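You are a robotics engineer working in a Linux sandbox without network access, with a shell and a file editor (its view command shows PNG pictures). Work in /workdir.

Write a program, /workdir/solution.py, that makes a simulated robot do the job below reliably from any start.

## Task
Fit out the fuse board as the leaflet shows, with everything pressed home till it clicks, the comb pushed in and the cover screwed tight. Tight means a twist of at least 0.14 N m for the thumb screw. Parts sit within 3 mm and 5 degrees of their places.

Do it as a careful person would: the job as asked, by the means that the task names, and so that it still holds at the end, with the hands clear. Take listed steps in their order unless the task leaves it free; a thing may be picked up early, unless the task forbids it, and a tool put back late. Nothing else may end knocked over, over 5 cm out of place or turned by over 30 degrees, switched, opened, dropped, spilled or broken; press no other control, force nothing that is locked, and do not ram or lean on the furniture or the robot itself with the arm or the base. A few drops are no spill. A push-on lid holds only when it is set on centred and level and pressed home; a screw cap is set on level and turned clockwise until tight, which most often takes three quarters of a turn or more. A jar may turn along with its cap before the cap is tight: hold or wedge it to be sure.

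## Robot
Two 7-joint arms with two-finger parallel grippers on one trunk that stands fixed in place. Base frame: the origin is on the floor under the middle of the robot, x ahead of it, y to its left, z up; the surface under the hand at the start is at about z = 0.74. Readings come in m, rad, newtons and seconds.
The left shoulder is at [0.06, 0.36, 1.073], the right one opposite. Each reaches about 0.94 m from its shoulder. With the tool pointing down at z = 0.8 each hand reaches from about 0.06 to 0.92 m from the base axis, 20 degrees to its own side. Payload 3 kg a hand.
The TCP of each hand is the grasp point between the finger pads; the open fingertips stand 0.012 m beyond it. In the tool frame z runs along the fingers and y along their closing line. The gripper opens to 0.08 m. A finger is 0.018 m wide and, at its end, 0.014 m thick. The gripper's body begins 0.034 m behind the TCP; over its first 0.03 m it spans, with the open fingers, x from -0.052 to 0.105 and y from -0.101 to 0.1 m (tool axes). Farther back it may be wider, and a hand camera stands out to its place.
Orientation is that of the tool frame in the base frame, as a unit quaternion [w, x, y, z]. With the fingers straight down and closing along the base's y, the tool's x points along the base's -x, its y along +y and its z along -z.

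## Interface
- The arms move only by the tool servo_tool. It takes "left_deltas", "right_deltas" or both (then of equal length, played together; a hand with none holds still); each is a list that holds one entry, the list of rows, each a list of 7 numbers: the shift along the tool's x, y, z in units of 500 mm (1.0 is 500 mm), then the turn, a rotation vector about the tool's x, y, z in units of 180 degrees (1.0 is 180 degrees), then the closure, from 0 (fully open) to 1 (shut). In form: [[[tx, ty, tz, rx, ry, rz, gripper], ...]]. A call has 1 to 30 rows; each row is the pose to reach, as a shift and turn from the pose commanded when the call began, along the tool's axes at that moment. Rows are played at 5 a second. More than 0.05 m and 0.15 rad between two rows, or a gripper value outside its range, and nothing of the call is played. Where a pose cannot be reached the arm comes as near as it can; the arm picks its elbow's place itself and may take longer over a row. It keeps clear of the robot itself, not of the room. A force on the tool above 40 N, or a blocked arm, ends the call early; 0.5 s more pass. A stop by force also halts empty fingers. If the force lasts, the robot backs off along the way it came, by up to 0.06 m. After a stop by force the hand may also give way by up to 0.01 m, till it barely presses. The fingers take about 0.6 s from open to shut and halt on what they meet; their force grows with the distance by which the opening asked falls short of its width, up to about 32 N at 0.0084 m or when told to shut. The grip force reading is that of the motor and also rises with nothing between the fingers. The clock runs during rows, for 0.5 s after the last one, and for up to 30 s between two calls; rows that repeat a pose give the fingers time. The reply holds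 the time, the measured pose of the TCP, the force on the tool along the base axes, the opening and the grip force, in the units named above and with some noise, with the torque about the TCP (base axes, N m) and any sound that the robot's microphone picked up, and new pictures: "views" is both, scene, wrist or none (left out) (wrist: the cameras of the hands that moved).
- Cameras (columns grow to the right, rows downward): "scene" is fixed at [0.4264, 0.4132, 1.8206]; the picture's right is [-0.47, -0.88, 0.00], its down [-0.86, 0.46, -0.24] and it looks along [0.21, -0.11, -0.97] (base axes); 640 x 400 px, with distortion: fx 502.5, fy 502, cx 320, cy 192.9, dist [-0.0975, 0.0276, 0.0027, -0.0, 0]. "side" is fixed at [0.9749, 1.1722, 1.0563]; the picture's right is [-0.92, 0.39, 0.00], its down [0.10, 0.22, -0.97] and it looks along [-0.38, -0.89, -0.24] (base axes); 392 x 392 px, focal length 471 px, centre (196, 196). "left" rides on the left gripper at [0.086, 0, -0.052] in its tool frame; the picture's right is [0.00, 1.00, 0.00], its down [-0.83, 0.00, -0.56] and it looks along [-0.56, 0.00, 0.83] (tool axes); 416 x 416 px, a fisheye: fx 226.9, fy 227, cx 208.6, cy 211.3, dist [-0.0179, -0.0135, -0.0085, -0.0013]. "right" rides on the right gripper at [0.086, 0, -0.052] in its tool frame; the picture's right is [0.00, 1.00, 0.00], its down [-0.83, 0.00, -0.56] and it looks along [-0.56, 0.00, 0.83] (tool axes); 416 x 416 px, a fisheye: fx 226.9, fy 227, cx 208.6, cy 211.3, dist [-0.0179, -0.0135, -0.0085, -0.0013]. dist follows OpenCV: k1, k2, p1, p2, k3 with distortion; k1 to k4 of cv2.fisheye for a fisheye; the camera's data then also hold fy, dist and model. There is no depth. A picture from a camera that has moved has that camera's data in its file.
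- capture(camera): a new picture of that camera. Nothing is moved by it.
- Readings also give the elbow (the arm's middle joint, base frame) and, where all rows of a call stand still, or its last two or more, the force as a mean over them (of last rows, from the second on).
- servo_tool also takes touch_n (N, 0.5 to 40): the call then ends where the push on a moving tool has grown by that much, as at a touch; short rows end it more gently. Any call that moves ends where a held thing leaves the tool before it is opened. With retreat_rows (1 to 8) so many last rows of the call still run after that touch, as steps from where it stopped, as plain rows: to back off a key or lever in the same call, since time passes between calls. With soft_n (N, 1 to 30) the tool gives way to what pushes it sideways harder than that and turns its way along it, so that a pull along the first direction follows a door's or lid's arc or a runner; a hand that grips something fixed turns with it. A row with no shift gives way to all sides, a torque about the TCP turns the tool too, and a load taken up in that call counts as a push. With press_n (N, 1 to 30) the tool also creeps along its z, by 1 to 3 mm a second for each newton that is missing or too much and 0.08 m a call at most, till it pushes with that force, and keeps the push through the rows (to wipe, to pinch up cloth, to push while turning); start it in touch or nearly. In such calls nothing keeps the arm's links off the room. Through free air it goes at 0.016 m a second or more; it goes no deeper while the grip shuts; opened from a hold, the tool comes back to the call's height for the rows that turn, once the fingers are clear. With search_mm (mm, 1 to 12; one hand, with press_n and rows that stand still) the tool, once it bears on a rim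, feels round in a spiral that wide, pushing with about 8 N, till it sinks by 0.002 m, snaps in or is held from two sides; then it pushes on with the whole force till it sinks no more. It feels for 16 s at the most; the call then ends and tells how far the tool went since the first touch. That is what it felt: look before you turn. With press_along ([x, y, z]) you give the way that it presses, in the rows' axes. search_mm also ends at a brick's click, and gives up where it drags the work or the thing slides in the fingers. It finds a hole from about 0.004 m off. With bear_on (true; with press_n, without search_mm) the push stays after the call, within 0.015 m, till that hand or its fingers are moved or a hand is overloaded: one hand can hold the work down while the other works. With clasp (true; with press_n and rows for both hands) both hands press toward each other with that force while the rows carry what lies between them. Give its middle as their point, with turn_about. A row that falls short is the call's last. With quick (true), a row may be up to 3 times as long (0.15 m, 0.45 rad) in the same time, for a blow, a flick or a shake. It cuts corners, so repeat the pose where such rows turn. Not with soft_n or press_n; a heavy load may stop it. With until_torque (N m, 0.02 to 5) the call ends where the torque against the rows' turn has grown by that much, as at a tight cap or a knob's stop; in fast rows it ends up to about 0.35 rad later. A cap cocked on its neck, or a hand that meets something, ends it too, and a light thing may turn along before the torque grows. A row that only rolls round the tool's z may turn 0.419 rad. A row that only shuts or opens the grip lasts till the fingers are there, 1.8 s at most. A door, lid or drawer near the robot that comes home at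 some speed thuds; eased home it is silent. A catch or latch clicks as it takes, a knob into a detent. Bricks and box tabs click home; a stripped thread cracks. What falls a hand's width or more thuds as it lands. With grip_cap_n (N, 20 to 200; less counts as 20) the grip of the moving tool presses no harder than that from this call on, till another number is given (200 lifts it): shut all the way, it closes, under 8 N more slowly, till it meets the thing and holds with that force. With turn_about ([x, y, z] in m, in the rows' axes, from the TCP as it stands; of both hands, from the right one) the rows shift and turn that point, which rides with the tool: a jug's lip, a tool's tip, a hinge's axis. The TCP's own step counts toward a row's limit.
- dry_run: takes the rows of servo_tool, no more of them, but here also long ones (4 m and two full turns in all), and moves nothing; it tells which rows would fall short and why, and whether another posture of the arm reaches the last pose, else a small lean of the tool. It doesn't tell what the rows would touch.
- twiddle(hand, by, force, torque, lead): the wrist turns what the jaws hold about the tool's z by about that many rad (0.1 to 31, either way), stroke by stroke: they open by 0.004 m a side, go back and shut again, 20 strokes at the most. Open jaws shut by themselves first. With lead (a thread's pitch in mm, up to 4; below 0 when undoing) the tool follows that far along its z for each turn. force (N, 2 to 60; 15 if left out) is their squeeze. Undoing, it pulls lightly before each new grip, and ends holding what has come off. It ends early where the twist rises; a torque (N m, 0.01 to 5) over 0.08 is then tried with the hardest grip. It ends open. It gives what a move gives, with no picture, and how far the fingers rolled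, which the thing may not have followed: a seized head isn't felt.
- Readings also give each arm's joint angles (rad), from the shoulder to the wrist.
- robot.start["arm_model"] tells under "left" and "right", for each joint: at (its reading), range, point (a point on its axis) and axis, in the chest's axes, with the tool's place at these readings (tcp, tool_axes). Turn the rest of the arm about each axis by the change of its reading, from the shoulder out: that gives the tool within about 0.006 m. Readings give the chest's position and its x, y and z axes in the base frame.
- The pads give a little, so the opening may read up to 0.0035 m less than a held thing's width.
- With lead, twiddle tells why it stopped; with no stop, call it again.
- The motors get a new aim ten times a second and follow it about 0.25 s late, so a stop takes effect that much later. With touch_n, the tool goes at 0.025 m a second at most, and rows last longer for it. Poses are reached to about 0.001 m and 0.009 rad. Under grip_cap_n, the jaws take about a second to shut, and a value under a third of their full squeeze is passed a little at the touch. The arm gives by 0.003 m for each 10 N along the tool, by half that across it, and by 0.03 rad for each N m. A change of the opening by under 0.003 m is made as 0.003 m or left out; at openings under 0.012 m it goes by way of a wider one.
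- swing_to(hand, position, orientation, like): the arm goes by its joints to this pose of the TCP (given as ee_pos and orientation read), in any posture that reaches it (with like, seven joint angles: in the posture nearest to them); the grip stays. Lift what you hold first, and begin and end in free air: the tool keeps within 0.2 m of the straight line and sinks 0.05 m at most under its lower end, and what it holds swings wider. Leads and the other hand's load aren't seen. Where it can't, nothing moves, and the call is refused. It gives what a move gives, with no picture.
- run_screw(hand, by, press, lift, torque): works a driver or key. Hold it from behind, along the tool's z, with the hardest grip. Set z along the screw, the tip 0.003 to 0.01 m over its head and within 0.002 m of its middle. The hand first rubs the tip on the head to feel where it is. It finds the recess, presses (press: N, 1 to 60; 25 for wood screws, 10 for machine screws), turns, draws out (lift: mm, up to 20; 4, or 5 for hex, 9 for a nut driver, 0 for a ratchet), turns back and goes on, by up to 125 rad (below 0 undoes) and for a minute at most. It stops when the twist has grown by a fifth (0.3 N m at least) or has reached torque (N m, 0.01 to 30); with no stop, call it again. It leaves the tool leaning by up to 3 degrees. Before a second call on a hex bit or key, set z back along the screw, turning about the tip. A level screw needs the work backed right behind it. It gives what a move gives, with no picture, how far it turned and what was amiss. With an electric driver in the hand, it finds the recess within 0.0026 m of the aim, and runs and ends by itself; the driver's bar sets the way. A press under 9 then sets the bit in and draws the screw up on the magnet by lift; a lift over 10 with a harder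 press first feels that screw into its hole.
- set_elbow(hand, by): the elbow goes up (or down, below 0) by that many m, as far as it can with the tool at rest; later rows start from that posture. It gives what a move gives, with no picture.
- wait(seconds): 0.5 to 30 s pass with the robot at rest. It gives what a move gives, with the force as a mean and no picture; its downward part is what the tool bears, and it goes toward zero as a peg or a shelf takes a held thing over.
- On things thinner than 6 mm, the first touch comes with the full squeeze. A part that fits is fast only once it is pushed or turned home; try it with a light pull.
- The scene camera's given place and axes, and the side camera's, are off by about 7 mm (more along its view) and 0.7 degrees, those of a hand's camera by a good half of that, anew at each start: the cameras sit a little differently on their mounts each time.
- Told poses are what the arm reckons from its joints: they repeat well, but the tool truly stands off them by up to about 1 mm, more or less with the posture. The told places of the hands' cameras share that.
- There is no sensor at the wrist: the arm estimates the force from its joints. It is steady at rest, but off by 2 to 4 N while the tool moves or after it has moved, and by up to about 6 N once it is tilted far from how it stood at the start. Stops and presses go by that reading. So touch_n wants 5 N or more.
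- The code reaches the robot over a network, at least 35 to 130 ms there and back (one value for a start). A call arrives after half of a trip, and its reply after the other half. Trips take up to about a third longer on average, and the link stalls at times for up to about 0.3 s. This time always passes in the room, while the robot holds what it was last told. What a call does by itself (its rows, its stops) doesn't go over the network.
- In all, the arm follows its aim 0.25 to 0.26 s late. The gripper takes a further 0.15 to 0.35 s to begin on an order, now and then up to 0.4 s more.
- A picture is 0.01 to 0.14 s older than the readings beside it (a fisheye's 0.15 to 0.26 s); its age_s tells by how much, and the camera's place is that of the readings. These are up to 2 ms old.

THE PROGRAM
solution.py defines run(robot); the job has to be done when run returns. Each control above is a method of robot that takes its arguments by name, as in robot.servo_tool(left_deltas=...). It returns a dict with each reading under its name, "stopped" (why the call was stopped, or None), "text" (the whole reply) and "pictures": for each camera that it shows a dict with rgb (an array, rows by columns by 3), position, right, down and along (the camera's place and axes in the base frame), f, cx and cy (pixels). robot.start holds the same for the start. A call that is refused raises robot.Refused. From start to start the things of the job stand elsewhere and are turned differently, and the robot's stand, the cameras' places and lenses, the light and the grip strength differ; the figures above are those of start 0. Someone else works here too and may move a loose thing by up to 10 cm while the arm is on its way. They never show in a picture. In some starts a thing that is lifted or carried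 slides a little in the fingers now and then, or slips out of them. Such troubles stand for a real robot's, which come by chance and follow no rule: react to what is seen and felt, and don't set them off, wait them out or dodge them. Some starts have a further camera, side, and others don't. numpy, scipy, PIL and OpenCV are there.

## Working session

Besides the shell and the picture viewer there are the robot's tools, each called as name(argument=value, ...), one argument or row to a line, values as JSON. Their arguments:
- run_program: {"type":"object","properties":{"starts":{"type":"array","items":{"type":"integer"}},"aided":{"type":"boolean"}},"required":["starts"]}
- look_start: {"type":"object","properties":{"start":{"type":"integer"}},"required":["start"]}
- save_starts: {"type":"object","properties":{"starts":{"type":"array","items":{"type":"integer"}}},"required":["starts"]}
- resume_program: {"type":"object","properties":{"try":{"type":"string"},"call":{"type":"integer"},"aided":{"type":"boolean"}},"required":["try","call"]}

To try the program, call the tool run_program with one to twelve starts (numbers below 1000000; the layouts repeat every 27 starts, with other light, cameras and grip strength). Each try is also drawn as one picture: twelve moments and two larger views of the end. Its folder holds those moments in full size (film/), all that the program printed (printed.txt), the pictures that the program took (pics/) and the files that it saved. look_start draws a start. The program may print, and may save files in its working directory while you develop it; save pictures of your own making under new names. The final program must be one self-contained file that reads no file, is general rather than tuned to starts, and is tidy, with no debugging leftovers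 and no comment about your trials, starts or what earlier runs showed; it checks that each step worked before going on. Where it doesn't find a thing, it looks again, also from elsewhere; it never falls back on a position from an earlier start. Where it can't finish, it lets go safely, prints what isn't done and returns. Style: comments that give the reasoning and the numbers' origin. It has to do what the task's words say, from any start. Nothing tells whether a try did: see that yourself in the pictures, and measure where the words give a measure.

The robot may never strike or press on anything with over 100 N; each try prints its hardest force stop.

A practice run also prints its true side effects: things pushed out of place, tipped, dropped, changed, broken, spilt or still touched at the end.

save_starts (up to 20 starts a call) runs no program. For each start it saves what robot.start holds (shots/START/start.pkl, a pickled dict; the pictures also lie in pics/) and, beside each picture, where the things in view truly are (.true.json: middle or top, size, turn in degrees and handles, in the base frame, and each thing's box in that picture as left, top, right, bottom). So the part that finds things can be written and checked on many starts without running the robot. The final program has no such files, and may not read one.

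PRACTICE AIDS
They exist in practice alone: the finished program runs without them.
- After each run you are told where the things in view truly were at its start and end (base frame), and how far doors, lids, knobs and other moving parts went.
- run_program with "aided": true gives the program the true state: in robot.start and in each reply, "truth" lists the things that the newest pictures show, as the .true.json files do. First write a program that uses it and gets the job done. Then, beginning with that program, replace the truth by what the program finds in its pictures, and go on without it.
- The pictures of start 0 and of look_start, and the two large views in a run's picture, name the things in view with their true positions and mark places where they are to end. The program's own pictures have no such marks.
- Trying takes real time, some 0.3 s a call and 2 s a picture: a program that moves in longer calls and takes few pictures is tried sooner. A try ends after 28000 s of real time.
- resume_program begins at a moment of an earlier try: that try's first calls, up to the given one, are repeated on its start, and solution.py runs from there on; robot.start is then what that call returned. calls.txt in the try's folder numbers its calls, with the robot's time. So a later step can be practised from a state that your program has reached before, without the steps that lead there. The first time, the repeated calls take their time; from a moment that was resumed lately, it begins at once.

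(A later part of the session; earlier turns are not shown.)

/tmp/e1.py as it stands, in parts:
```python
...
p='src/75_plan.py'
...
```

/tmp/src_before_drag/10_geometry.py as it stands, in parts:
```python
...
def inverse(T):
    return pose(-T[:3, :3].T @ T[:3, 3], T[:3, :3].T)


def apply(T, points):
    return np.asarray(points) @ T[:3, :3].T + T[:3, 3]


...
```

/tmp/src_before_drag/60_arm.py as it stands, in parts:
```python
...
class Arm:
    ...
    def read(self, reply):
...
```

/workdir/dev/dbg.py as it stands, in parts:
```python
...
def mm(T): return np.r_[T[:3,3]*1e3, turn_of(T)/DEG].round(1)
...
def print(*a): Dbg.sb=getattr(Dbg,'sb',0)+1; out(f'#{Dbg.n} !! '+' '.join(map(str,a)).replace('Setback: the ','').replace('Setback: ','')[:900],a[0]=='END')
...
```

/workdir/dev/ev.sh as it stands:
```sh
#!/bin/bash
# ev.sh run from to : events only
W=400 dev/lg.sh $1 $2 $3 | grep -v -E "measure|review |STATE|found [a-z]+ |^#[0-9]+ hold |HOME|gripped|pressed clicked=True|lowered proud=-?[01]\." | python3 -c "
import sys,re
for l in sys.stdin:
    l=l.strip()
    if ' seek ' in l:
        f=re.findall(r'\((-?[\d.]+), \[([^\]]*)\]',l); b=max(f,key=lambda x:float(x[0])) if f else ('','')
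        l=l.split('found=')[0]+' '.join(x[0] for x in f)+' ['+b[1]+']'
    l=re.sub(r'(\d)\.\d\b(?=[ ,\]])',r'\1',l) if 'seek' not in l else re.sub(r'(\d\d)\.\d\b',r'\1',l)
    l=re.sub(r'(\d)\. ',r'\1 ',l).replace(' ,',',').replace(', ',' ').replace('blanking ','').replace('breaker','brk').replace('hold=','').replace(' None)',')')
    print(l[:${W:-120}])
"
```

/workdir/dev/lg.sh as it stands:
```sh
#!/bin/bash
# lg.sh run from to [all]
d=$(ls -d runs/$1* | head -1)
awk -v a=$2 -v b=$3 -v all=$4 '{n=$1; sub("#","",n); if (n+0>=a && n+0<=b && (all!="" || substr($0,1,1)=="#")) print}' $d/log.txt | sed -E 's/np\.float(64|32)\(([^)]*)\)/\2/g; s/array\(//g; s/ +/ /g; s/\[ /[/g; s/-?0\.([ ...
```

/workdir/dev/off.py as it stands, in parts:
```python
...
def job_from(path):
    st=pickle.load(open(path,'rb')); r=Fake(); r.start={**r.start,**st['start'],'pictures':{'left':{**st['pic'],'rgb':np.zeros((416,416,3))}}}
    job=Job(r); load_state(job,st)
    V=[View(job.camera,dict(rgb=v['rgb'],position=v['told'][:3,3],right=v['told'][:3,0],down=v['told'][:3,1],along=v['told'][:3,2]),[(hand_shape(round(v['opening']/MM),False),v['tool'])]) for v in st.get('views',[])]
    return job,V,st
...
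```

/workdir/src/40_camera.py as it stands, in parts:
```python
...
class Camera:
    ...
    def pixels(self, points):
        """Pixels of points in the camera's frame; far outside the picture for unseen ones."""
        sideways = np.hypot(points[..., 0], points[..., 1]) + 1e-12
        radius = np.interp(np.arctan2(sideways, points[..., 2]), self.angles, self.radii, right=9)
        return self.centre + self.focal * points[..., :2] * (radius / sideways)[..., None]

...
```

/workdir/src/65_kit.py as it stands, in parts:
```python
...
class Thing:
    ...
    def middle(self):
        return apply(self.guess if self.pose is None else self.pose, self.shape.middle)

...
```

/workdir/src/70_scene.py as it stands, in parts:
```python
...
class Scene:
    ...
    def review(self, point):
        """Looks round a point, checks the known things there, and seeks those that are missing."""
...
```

View /workdir/runs/029_start2/film.png

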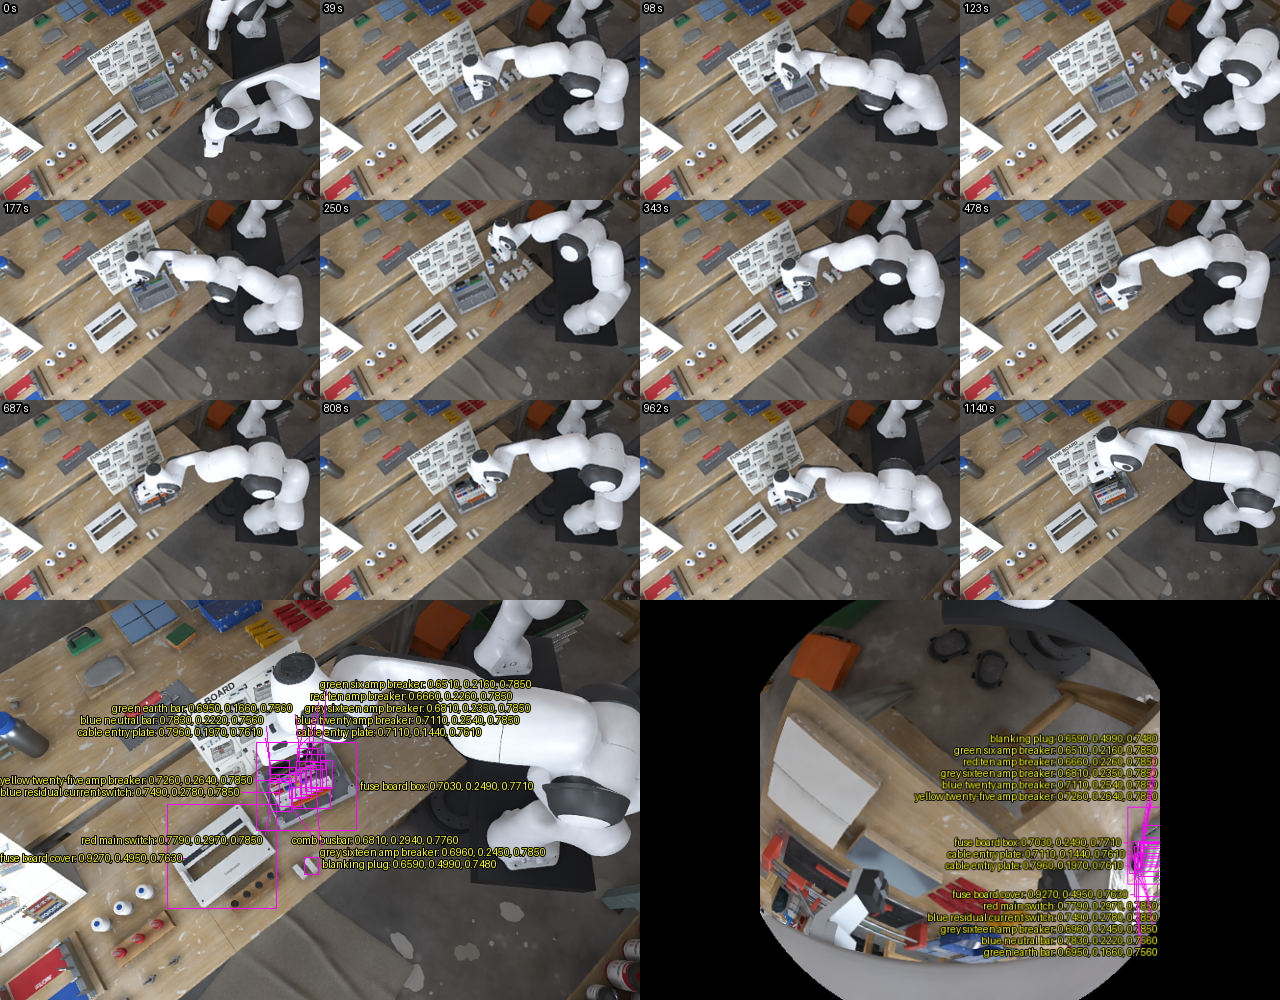

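```bash
cd /workdir; cat src/30_parts.py; cat > /tmp/v1.py <<'E'
exec(open('/workdir/dev/off.py').read())
job,V,st=job_from(sys.argv[1])
name=sys.argv[2]
part=[p for p in job.parts if p.name==name][0]
job.look_round=lambda point:V
VERBOSE=True
job.review(st['point'] if 'point' in st else part.middle())
print('in box',mm(inverse(job.box.pose)@part.pose), (inverse(job.box.pose)@part.pose)[:3,:3].round(2))
ims=[]
for v in V:
    im=cv2.resize(v.rgb[...,::-1].astype(np.uint8),None,fx=3,fy=3,interpolation=cv2.INTER_CUBIC)
    c=(v.camera.pixels(apply(inverse(v.pose),part.middle()[None]))[0]*3).astype(int).clip(250,1248-250)
    ims.append(im[c[1]-250:c[1]+250,c[0]-250:c[0]+250][::-1,::-1])
cv2.imwrite('/tmp/v.png',np.vstack([np.hstack(ims[:2]),np.hstack((ims+ims)[2:4])]))
E
OMP_NUM_THREADS=1 OPENBLAS_NUM_THREADS=1 python /tmp/v1.py runs/029_start2/review_0294.pkl comb | cut -c1-250
```

```text
# --------------------------------------------------------------------------------------
# The kit. Sizes are in millimetres and come from fitting these solids to close pictures.
# Each part's origin is the middle of its foot. The box has x along its rail, y to its back.
# --------------------------------------------------------------------------------------

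PITCH = 17.8  # of the ways on the rail
CORNERS = [(-118, 83), (118, -83), (118, 83), (-118, -83)]  # screw posts, crosswise
RACK_HOLES = (-63, -21, 21, 63)
SIDES = (-1, 1)


def way(number):
    return (number - 6.5) * PITCH


def box_shape():
    solids = [block((-130, 130), (-95, 95), (0, 4), "case"),
              block((-130, 130), (-95, -92), (0, 33.5), "case"),
              block((-130, 130), (92, 95), (0, 8.5), "case"),
              block((-22.3, 22.3), (92, 95), (0, 33.5), "case"),
              block((-107.4, 107.4), (-17.7, 17.7), (1, 11.3), "steel")]
    for side, colour in zip(SIDES, ("blue", "green")):
        solids += [block((side * 130, side * 127), (-95, 95), (0, 33.5), "case"),
                   block((side * 77.7, side * 130), (92, 95), (0, 33.5), "case"),
                   block((side * 107.4, side * 112), (-15, 15), (0.1, 23.2), "case")]
        for end in SIDES:
            x = side * 52
            solids += [block(span(x, 92.8), (66 + end * 10.1, 66 + end * 6), (1, 7), colour),
                       block((x + end * 46.4, x + end * 42.5), span(66, 20.2), (1, 7), colour)]
    for x, y in CORNERS:
        solids += [block(span(x, 16.4), span(y, 16.4), (0.1, 54), "case"),
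                   disc(x, y, 7.1, (1, 62), "case"), disc(x, y, 3.2, inlay(62), "brass", 8)]
    solids += [block(span(way(k), 9.8), span(0, 4.7), inlay(11.3), "black") for k in range(1, 13)]
    solids += [block(span(x, 4.2), (-78, -43.3), (1, 25.4), "case") for x in (-35.7, 53.4)]
    return Shape(solids, 4)


def breaker_shape(colour, ways):
    width = ways * PITCH - 0.35
    toggle = [(-14.6, 67.4), (0.8, 67.4), (-9.9, 75.3), (-16.7, 75.3)]
    solids = [block(span(0, width), (-41, 41), (5.5, 49.3), "white"),
              block(span(0, width), (-22.4, 22.4), (49.3, 67.4), "white"),
              prism(toggle, 0, *span(0, width - 4.5), colour),
              block(span(0, width - 2.3), (14.3, 20.2), inlay(67.4), colour)]
    for end in SIDES:
        solids.append(block(span(0, width), (end * 17.9, end * 41), (0, 5.5), "white"))
        for x in (np.arange(ways) - (ways - 1) / 2) * PITCH:
            solids += [disc(x, end * 32, 2.7, inlay(49.3), "grey", 8),
                       block(span(x, 9), (end * 40.5, end * 41.01), (24.6, 31.2), "grey")]
    return Shape(solids, 2.5, colour)


def bar_shape(colour):
    return Shape([block(span(0, 85), span(0, 12), (0, 15), colour),
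                  block(span(0, 80.3), span(0, 8.2), (1, 22.5), "brass")], 2, colour)


def plate_shape():
    return Shape([block(span(0, 55), span(0, 5), (0, 25.5), "black")]
                 + [block(span(0, 64), (s * 1.85, s * 5.5), (0, 25.5), "black") for s in SIDES], 2)


def comb_shape():
    return Shape([block(span(0, 123.5), (-10.1, -2.4), (0, 16), "orange")]
                 + [block(span(k * PITCH, 3.6), (-9, 9.5), (6.7, 9.3), "copper") for k in range(-3, 4)], 2)


def plug_shape():
    return Shape([block(span(0, 17.1), span(0, 44.5), (0, 17), "white"),
                  block(span(0, 17.1), span(0, 51.6), (5, 7), "white")], 1.5)


def cover_shape():
    solids = []
    for s in SIDES:
        solids += [block((-130, 130), (s * 22.6, s * 95), (28, 31), "white"),
                   block((s * 107.2, s * 130), (-95, 95), (28, 31), "white"),
                   block((s * 127, s * 130), (-95, 95), (0, 31), "white"),
                   block((-130, 130), (s * 92, s * 95), (0, 31), "white"),
                   block((s * 113, s * 124.7), (-21, 21), (31, 47), "white")]
    solids += [disc(x, y, 2.6, inlay(31), "black", 8) for x, y in CORNERS]
    return Shape(solids + [block(span(0, 213.6), (35.3, 52.5), inlay(31), "black")], 4, "black")


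def screw_shape():
    return Shape([disc(0, 0, 2, (0, 21), "steel", 8), disc(0, 0, 9.8, (20, 31.2), "black", 16)], 1.5)


def rack_shape(screws=()):
    """The block that the screws stand in. It is nearly the bench's colour: their knobs show it."""
    knobs = [disc(x, 0, 9.8, (25.2, 36.4), "black") for x in screws]
    return Shape([block(span(0, 164), span(0, 44), (0, 20.6), "block")] + knobs, mark="black" if knobs else None)


def leaflet_shape():
    """A board of 424 x 300 mm that leans back by 28 degrees, with the room for its prop."""
    back, top = 300 * np.sin(28 * DEG), 300 * np.cos(28 * DEG)
    return Shape([prism([(0, 0), (4, 0), (back + 4, top), (back, top + 2)], 0, -212, 212, "white")], 8)


@functools.lru_cache(maxsize=None)
def hand_shape(opening, with_camera=True):
    """The gripper in its tool frame: the task's figures, and the other camera's view of it."""
    solids = [block((-32, 32), (-102, 102), (-126, -34), "white"),
              block((-53, -30), (-18, 18), (-86, -40), "black"),
              block((30, 106), (-18, 18), (-96, -44), "black") if with_camera else
              block((30, 70), (-18, 18), (-96, -60), "black"),
              disc(0, 0, 48, (-260, -100), "white")]
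    half = opening / 2
    for side in SIDES:
        finger = [(half, -36), (half + 26.5, -36), (half + 26.5, -20), (half + 14.5, 12), (half, 12)]
        outline = [(side * y, z) for y, z in finger][::side]
        solids.append(prism(outline, 0, -9.2, 9.2, "black"))
    return Shape(solids, 3)
#294 review box merit=1.21
#294 review blanking plug 12 merit=1.4
#294 seek comb found=[(np.float64(1.51), [668.5, 296.1, 762.6, -30.0, 96.7, -116.1]), (np.float64(1.53), [668.3, 296.4, 763.1, -30.8, 99.5, -114.2]), (np.float64(1.53), [677.2, 283.3, 765.3, -94.8, -28.9, 25.5])]
in box [  4.9 -58.   22.9 -82.2  -1.5   1.3] [[ 1.  -0.  -0. ]
 [ 0.   0.1  1. ]
 [ 0.  -1.   0.1]]
```

View /tmp/v.png

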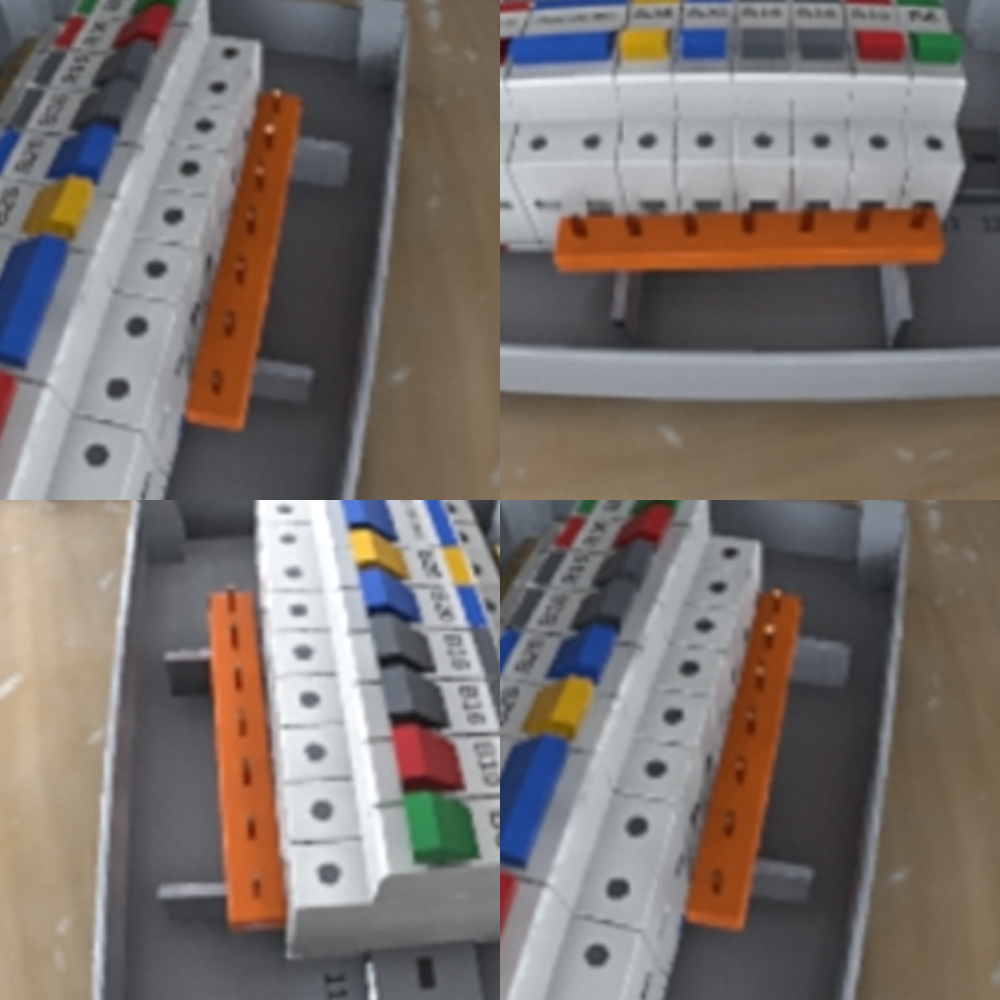

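```bash
cd /workdir; for s in 25; do n=$(grep -E "HOME green breaker" runs/029_start$s/log.txt | cut -d' ' -f1 | tr -d '#'); W=130 dev/ev.sh 029_start$s $n 9999 | grep -v -E "lent m|touch tool|confirm|take back|!! dropped" | head -70; done
```

```text
#285 plan comb (4 [-20 -6 24 179 0 15]) 22 0)
#293 DROP comb carry box=[45 -105 96.]
#302 seek comb 1.6 1.52 1.52 [563 346 756 -89 155 0.0]
#302 plan comb (3 [0 -6 -8 0 10 0 ]) 22 0)
#322 pushed at=[0 26 4 0 0 -0]
#325 plan cover (1 [118 0 50 -127 127 0 ]) 26 0)
#338 !! cover has slid in the fingers
#341 !! cover has slid in the fingers
#343 !! cover has slid in the fingers
#346 !! cover has slid in the fingers
#349 !! part has slipped out of the fingers
#356 seek cover 1.63 1.63 [446 62 777 -12 -27 130]
#356 plan cover (1 [118 -7 48 -119 119 14]) 26 0)
#360 !! box is not where it was
#366 plan cover (1 [118 -7 48 -119 119 14]) 26 0)
#380 !! cover has slid in the fingers
#387 lowered proud=17.99 entry=[0 0 0 0 0 0] at=[-0 -0 18 0 0 0 ]
#390 felt proud=-0.77 at=[1 2 8 2 2 -0]
#396 !! box is not where it was
#403 seek cover 1.49 1.49 [605 87 783 2.6 -8.2 -151]
#403 plan cover (0 [118 0 48 124 -124 6]) 26 0)
#407 !! box is not where it was
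#413 plan cover (0 [118 0 48 124 -124 6]) 26 0)
#425 !! part has slipped out of the fingers
#432 seek cover 1.47 1.47 [602 88 797 1.0 -3.5 -152]
#432 plan cover (0 [118 0 48 125 -125 2]) 26 0)
#436 !! box is not where it was
#442 plan cover (0 [118 0 48 125 -125 2]) 26 0)
#457 !! cover has slid in the fingers
#460 !! cover has slid in the fingers
#463 !! cover has slid in the fingers
#467 set down cover at=[618 322 827 25 70 117]
#476 seek cover 0.8 1.0 1.04 1.04 0.8 [598 305 801 152 -65 1.2]
#476 plan cover None
#476 drag cover tool=[609 316 783 174 45 0 ] step=[-2 -9 0 ] room=-inf
#486 seek cover 1.0 1.06 1.08 1.08 0.84 [594 302 793 159 -67 7.2]
#486 plan cover None
#486 drag cover tool=[581 280 783 174 45 0 ] step=[-6 -7 0 ] room=-inf
#496 seek cover 1.06 1.02 1.01 1.06 1.06 1.02 [594 302 793 159 -67 6.8]
#496 plan cover None
#496 drag cover tool=[581 280 783 174 45 0 ] step=[-6 -7 0 ] room=-inf
#506 seek cover 1.04 0.99 0.99 1.04 1.04 0.99 [596 302 793 159 -67 6.7]
#506 plan cover None
#506 drag cover tool=[582 279 783 174 45 0 ] step=[-6 -7 0 ] room=-inf
#516 seek cover 1.05 1.03 1.05 1.05 1.05 1.02 [596 302 794 159 -68 6.9]
#516 plan cover None
#516 drag cover tool=[582 280 784 174 45 0 ] step=[-6 -7 0 ] room=-inf
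#526 seek cover 1.03 0.96 1.0 1.03 1.03 0.96 [595 302 793 159 -68 6.7]
#526 plan cover None
#526 drag cover tool=[582 280 783 174 45 0 ] step=[-6 -7 0 ] room=-inf
#536 seek cover 1.04 0.82 0.99 1.04 1.04 0.82 [596 303 793 159 -68 7.0]
#536 plan cover None
#536 drag cover tool=[583 280 782 174 45 0 ] step=[-6 -7 0 ] room=-inf
#541 !! END ['cover'] real 1123 setbacks 16
```

View /workdir/runs/029_start25/film.png

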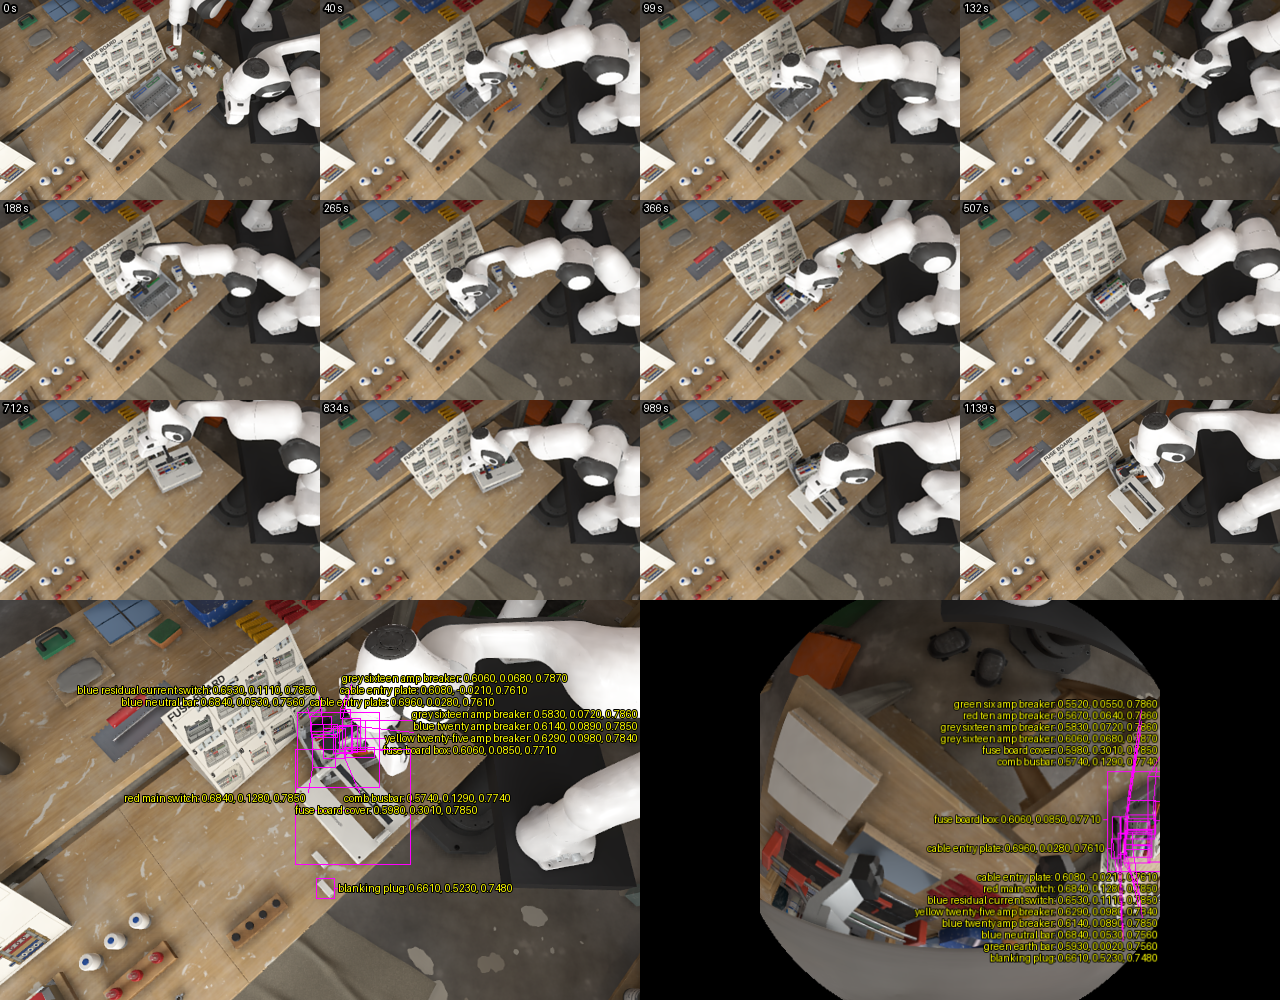

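```bash
cd /workdir; W=190 dev/lg.sh 029_start25 325 356 all | cut -c1-230
```

```text
#325 measure box m1.25 e0.57 [-0.4 0.7 0 0 0 0.1]
#325 measure comb m1.38 e0.74 [0 -0.6 0 0 0 -0.1]
#325 confirm comb offset=[0 -0.6 0 0 0 -0.1]
#325 HOME comb 
#325 STATE 13 real=521.81
#325 plan cover hold=(1.2, [118.8, 0 , 50.5, -127.3, 127.3, 0 ]), 26, 0, None)
 326 servo l t578 p[642.6 184.2 871.3] f[-1.2 1.7 -0.6] o39.8 
 328 servo l t580 p[786.1 323.5 868.9] f[-0.1 1.7 0.8] o39.8 
#329 measure box m1.14 e0.48 [-0.2 -0.1 0 0 0 0.2]
 330 servo l t583 p[855.6 370.1 846.8] f[-0.2 0.4 -0.7] o25.9 
#331 measure cover m1.57 e0.73 [0 0.2 0 0 0 0.3]
 332 servo l t585 touch_n=8 p[857.6 369.5 815.7] f[-0.5 1.3 0.3] o25.9 
#333 measure cover m1.54 e0.71 [0 0 0 0 0 0]
 334 servo l t588 touch_n=8 p[857.5 368.9 790.5] f[0.2 0.9 0.6] o25.9 
 335 servo l t589 p[857.5 368.9 790.5] f[0.2 0.9 0.7] o11.8 
#335 gripped left opening=11.8 width=11.7 force=[0.6 1. 1. ]
 336 servo l t591 p[856.9 369. 885.3] f[-0.3 2. -2.6] o11.8 
 337 servo l t594 p[637.4 163.8 885.4] f[-0.1 1.9 -3.5] o11.8 
#338 hold cover m0.55 e0.16 drift=47.25 [-3.8 0 22.4 0.5 26.4 0.2]
#338 !! cover has slid in the fingers
 339 servo l t597 p[636.7 163.7 946.4] f[0.2 0.6 -2.6] o11.8 
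 340 servo l t600 p[627.7 172.3 904.4] f[-1.7 2. -2.5] o11.8 
#341 hold cover m0.63 e0.31 drift=1851.76 [-8.7 -0.3 -103.6 -0.2 26. 0.1]
#341 !! cover has slid in the fingers
 342 servo l t605 p[322.5 -90.7 859.9] f[-0.5 2.7 -0.3] o11.8 
#343 hold cover m0.67 e0.29 drift=27.94 [-30.3 -0.1 22. 0.3 -41.8 -0.5]
#343 !! cover has slid in the fingers
 344 servo l t611 p[336.8 111. 861.3] f[-1.5 5. -1.5] o12.2 ['heard: pop, pop, pop, pop']
 345 servo l t612 p[339.9 138.4 850.2] f[1.8 3.7 -0.9] o13.4 
#346 hold cover m0.77 e0.13 drift=300.19 [61.9 0 -6.2 -0.2 110.4 -0.1]
#346 !! cover has slid in the fingers
 347 servo l t615 p[339.4 137.9 907. ] f[-1.2 1.4 -3.1] o11.8 
 348 servo l t616 p[339.5 114.7 909.9] f[-0.8 2.1 0 ] o0.0 ['row 3 : the held thing left the tool; the commanded pose is now the measured one']
 349 servo l t617 p[339.6 114.6 909.9] f[-0.9 2.3 0 ] o0.0 
#349 !! part has slipped out of the fingers
 350 servo l t620 p[339.4 114.9 1011.5] f[-0.8 1.2 -1.4] o0.0 
 351 servo l t622 p[501. 85. 1009.9] f[-2.1 1.3 0.7] o0.0 
 353 servo l t626 p[447.7 115.8 1009.2] f[-0.5 0.7 0.1] o0.0 
 355 servo l t630 p[422.4 66.9 1010.2] f[-0.6 1.2 -0.5] o0.0 
#356 seek cover found=[(1.63, [446.3, 62.3, 777.5, -12.0, -27.8, 130.2]), (1.63, [446.3, 62.3, 777.5, -12.0, -27.8, 130.2])]
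#356 plan cover hold=(1.3, [118.8, -7. , 48. , -119.8, 119.8, 14.7]), 26, 0, None)
```

```bash
cd /workdir; cat dev/dbg.py; ls runs/029_start25 | grep -E "fit_03[2-6]"
```

```text
# ---- development only
import pickle, time, traceback, base64, zlib, builtins
np.set_printoptions(precision=1, suppress=True, linewidth=220)
class Dbg: robot=None; truth=[]; n=0; k=0; clock=0; log=None; t0=time.time(); snaps=True; part=''
def mm(T): return np.r_[T[:3,3]*1e3, turn_of(T)/DEG].round(1)
def out(line,show=False):
    if Dbg.log is None: Dbg.log=open('log.txt','w')
    Dbg.log.write(line+'\n'); Dbg.log.flush()
    if show: builtins.print(line)
def print(*a): Dbg.sb=getattr(Dbg,'sb',0)+1; out(f'#{Dbg.n} !! '+' '.join(map(str,a)).replace('Setback: the ','').replace('Setback: ','')[:900],a[0]=='END')
def note(*a,show=False,save=None,**k):
    out(f'#{Dbg.n} '+' '.join(map(str,a))+' '+' '.join(f'{n}={round(float(v),2) if isinstance(v,(float,np.floating)) else v}' for n,v in k.items()),show)
    if save: save_state(save,str(sum(p.home for p in save.parts)))
def snap(views,shape,T,others=(),count=1,k=2):
    for view in views[-count:]:
        im=cv2.resize(view.rgb[...,::-1].astype(np.uint8),None,fx=k,fy=k,interpolation=cv2.INTER_CUBIC)
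        e=Edges(view,shape,T,others)
        if len(e.points):
            o,w,_=e.measure(T,2)
            for p,oo,ww in zip(view.camera.pixels(apply(inverse(view.pose)@T,e.points)),o,w):
                cv2.circle(im,tuple(int(x) for x in ((p+.5)*k-.5)*8),5,(0,255,0) if ww>.2 and abs(oo)<1 else (255,0,255),-1,cv2.LINE_AA,3)
        Dbg.k+=1; cv2.imwrite(f'fit_{Dbg.n:04d}_{Dbg.k:03d}.jpg',im[::-1,::-1],[cv2.IMWRITE_JPEG_QUALITY,85])
def keep(job,views,point):
    st=state_of(job); st['views']=[dict(rgb=v.rgb.astype(np.uint8),told=v.told,tool=v.body[0][1],opening=job.arm.opening) for v in views]; st['point']=point; st['truth']=Dbg.truth
    pickle.dump(st,open(f'review_{Dbg.n:04d}.pkl','wb'))
class Spy:
    def __init__(s,robot): s.r=robot; s.start=robot.start; s.Refused=robot.Refused; Dbg.truth=robot.start.get('truth',[])
    def __getattr__(s,name):
        f=getattr(s.r,name)
        def call(**k):
            r=f(**k); Dbg.n+=1
            if r.get('pictures') and 'truth' in r: Dbg.truth=r['truth']
            if 'clock' in r:
                Dbg.clock=r['clock']
                side='right' if 'right_deltas' in k or k.get('hand')=='right' else 'left'
                extra=[l[:150] for l in r['text'].split('\n') if l and not l.startswith(('left_','right_','chest','left j','right j','clock','stops so far'))]
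                extra=[l.replace('the force on the tool changed by as much as was asked','TOUCH')[:(36 if 'changed by' in l else 110)].replace('stopped in row','row').replace('(left hand)','') for l in extra]
                out(f"   {Dbg.n} {name[:5]} {side[0]} t{r['clock']:.0f} {' '.join(f'{a}={b}' for a,b in k.items() if 'deltas' not in a and a not in ('press_along','hand','soft_n'))} p{np.array(r[side+'_ee_pos'])*1e3} f{np.array(r.get(side+'_mean force',r[side+'_force']))} o{r[side+'_opening']*1e3:.1f} {extra or ''}")
            return r
        return call
def state_of(job):
    return dict(start={k:v for k,v in job.robot.start.items() if k in ('arm_model','chest position','chest axes')},pic={k:v for k,v in job.robot.start['pictures']['left'].items() if k in ('f','fy','cx','cy','dist')},n=Dbg.n,err=job.camera.error,gain=job.camera.gain,bench=None if job.bench is None else dict(job.bench.__dict__),
      things=[(t.pose,t.guess,getattr(t,'home',None)) for t in (job.box,job.leaflet,job.rack,*job.parts)],closure=job.arm.closure,held=job.parts.index(job.held) if job.held else None,in_hand=job.in_hand,lent=job.parts.index(job.lent) if job.lent else None,in_helper=job.in_helper)
def save_state(job,name):
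    pickle.dump(state_of(job),open(f'state_{name}.pkl','wb')); note('STATE',name,real=time.time()-Dbg.t0)
def load_state(job,st):
    Dbg.n=st['n']; job.camera.error=st['err']; job.camera.gain=st['gain']; job.arm.closure=st['closure']
    job.bench=Bench.__new__(Bench); job.bench.__dict__.update(st['bench'])
    for t,(T,l,h) in zip((job.box,job.leaflet,job.rack,*job.parts),st['things']):
        t.pose,t.guess=T,(l if np.ndim(l)!=1 else shift(*(l-t.shape.middle)))
        if h: t.join_box()
    if st['held'] is not None: job.held,job.in_hand=job.parts[st['held']],st['in_hand']
def make_job(robot):
    spy=Spy(robot); st=pickle.loads(zlib.decompress(base64.b64decode(STATE))) if STATE else None
    if st: spy.start={**robot.start,**st['start'],'pictures':{'left':{**st['pic'],'rgb':np.zeros((416,416,3))}}}
    job=Job(spy)
    if st: load_state(job,st)
    return job
def run(robot):
    job=make_job(robot)
    try:
        setup(job); job.work(); job.stand_clear()
    except KeyboardInterrupt: print('END','cut OK',f'real {time.time()-Dbg.t0:.0f} setbacks',getattr(Dbg,'sb',0)); return
    except Exception: print(traceback.format_exc()[-900:].replace('\n',' | '))
    left=[p.name for p in job.parts if not p.home]
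    print('END', left[:1], f'real {time.time()-Dbg.t0:.0f} setbacks',getattr(Dbg,'sb',0))
fit_0320_098.jpg
fit_0320_099.jpg
fit_0325_100.jpg
fit_0325_101.jpg
fit_0329_102.jpg
fit_0331_103.jpg
fit_0333_104.jpg
fit_0338_105.jpg
fit_0341_106.jpg
fit_0343_107.jpg
fit_0346_108.jpg
fit_0356_109.jpg
fit_0356_110.jpg
fit_0356_111.jpg
fit_0360_112.jpg
fit_0366_113.jpg
fit_0366_114.jpg
fit_0366_115.jpg
```

```bash
cd /workdir; cat dev/mont.py; cd runs/029_start25; python -c "
import cv2,numpy as np
ims=[cv2.resize(cv2.imread(f),(600,600)) for f in ['fit_0333_104.jpg','fit_0338_105.jpg','fit_0341_106.jpg','fit_0343_107.jpg']]
cv2.imwrite('/tmp/v.png',np.vstack([np.hstack(ims[:2]),np.hstack(ims[2:])]))"; cd /workdir; grep -h "hold cover" runs/0[2]*/log.txt | sed -E 's/np\.float(64|32)\(([^)]*)\)/\2/g; s/ +/ /g' | cut -c1-110 | head -70
```

```text
import cv2,numpy as np,sys
def mont(ims,cols,out=None,labels=None):
    h=max(i.shape[0] for i in ims); w=max(i.shape[1] for i in ims)
    rows=(len(ims)+cols-1)//cols
    M=np.zeros((rows*h,cols*w,3),np.uint8)
    for k,i in enumerate(ims):
        i=i.copy()
        if i.ndim==2: i=cv2.cvtColor(i,cv2.COLOR_GRAY2BGR)
        if labels: cv2.putText(i,str(labels[k]),(4,18),0,0.6,(0,255,255),2)
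        M[k//cols*h:k//cols*h+i.shape[0],k%cols*w:k%cols*w+i.shape[1]]=i
    if out: cv2.imwrite(out,M)
    return M
#326 hold cover merit=1.31 edges=0.69 drift=1.64 moved=[ 0.2 0.7 0.8 0.6 -0.5 0. ]
#328 hold cover merit=1.33 edges=0.7 drift=0.83 moved=[-0.5 -0.4 -0.2 -0.1 0. -0.1]
#295 hold cover merit=1.26 edges=0.67 drift=1.32 moved=[-0. 0.8 0.6 0.5 -0.4 0.1]
#297 hold cover merit=1.2 edges=0.61 drift=0.55 moved=[-0.2 -0.2 -0.1 0.1 0.3 -0.1]
#299 hold cover merit=1.03 edges=0.56 drift=5.39 moved=[ 0.2 -0.1 1.8 1.9 1.2 0.4]
#302 hold cover merit=1.3 edges=0.69 drift=0.8 moved=[ 0.5 0.4 -0.7 0.7 -1.1 -0.2]
#304 hold cover merit=1.27 edges=0.66 drift=0.53 moved=[-0.1 -0.2 0. 0.1 -0.3 -0. ]
#307 hold cover merit=1.3 edges=0.68 drift=1.28 moved=[ 0.2 0. 0.2 0.3 -1.4 -0. ]
#546 hold cover merit=1.27 edges=0.7 drift=1.62 moved=[ 1.8 0. -0.5 0.2 -2.2 0. ]
#548 hold cover merit=1.37 edges=0.72 drift=0.56 moved=[ 0.1 0.1 0.4 0. 0.1 -0. ]
#551 hold cover merit=1.36 edges=0.76 drift=1.28 moved=[ 0.1 -0. -0.3 -0.1 -1. -0.1]
#442 hold cover merit=1.48 edges=0.72 drift=1.63 moved=[-0.9 0.5 0.9 0.3 -0.4 0.2]
#444 hold cover merit=1.47 edges=0.73 drift=0.55 moved=[ 0.1 -0.2 -0.6 0.2 -0.1 0.1]
#367 hold cover merit=0.44 edges=0.67 drift=3.29 moved=[-0.7 0.3 0.5 1.6 -0.4 -0.1]
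#370 hold cover merit=0.97 edges=0.69 drift=0.47 moved=[ 0.1 -0.1 -0.1 0.1 0.2 -0. ]
#372 hold cover merit=0.77 edges=0.68 drift=0.72 moved=[-0.3 0.2 -0.3 0.1 -0.2 0.1]
#576 hold cover merit=1.14 edges=0.71 drift=1.22 moved=[ 1. -0.1 0.1 0.3 -0.7 0.5]
#578 hold cover merit=0.86 edges=0.57 drift=24.87 moved=[ 0.9 -0.9 24.6 0.3 1.1 -0.1]
#581 hold cover merit=0.96 edges=0.54 drift=25.06 moved=[ -0.2 0.9 -25.1 -0.2 -0.3 0.3]
#583 hold cover merit=0.77 edges=0.36 drift=30.16 moved=[-1.1 -1.2 29.7 0.8 3.3 0.2]
#586 hold cover merit=0.67 edges=0.72 drift=31.32 moved=[ 1. 0.9 -29. -0.8 -3.2 -0.4]
#588 hold cover merit=1.03 edges=0.72 drift=0.94 moved=[ 0.9 0.2 0. 0.1 -0.8 -0. ]
#590 hold cover merit=1.12 edges=0.72 drift=0.27 moved=[ 0.3 0. 0. 0.1 -0.1 0. ]
#346 hold cover merit=0.75 edges=0.65 drift=0.79 moved=[ 0.3 -0.1 -0.2 0.5 -0.3 0.2]
#348 hold cover merit=0.78 edges=0.62 drift=0.47 moved=[-0.1 0. 0.1 0.1 0.1 -0.1]
#456 hold cover merit=0.45 edges=0.7 drift=1.85 moved=[-1.5 0.4 -0.1 0.5 -0.1 0.2]
#458 hold cover merit=0.89 edges=0.66 drift=0.36 moved=[ 0.1 0.1 0. 0.1 -0.2 -0.1]
#338 hold cover merit=0.55 edges=0.16 drift=47.25 moved=[-3.8 -0. 22.4 0.5 26.4 0.2]
#341 hold cover merit=0.63 edges=0.31 drift=1851.76 moved=[ -8.7 -0.3 -103.6 -0.2 26. 0.1]
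#343 hold cover merit=0.67 edges=0.29 drift=27.94 moved=[-30.3 -0.1 22. 0.3 -41.8 -0.5]
#346 hold cover merit=0.77 edges=0.13 drift=300.19 moved=[ 61.9 0. -6.2 -0.2 110.4 -0.1]
#380 hold cover merit=0.83 edges=0.38 drift=6.05 moved=[ 0.2 -0.2 4.3 0.5 0.6 0.5]
#383 hold cover merit=1.17 edges=0.52 drift=2.17 moved=[ 0. 0.3 -0.3 1.4 -0.5 -0.1]
#385 hold cover merit=1.29 edges=0.67 drift=1.26 moved=[ 0.1 0.1 -1. 0.9 -0.7 -0.2]
#388 hold cover merit=0.78 edges=0.68 drift=1.88 moved=[ 0.4 0.7 -0.2 1.4 -2. -0.3]
#455 hold cover merit=0.44 edges=0.68 drift=1.2 moved=[-0. 0.3 -0.8 0.2 0.3 0.4]
#457 hold cover merit=0.82 edges=0.36 drift=31.82 moved=[ 7.3 -0.5 12.4 0.3 8.2 -0.1]
#460 hold cover merit=0.51 edges=0.27 drift=15.57 moved=[-13.6 0.1 9.3 0.8 8.6 0.2]
#463 hold cover merit=1.01 edges=0.57 drift=1848.53 moved=[ 93.7 -1.7 -33.8 -0.9 -74.5 -0.6]
#466 hold cover merit=1.15 edges=0.58 drift=0.98 moved=[-0.4 -0. -0.4 -0.1 0.1 -0.1]
```

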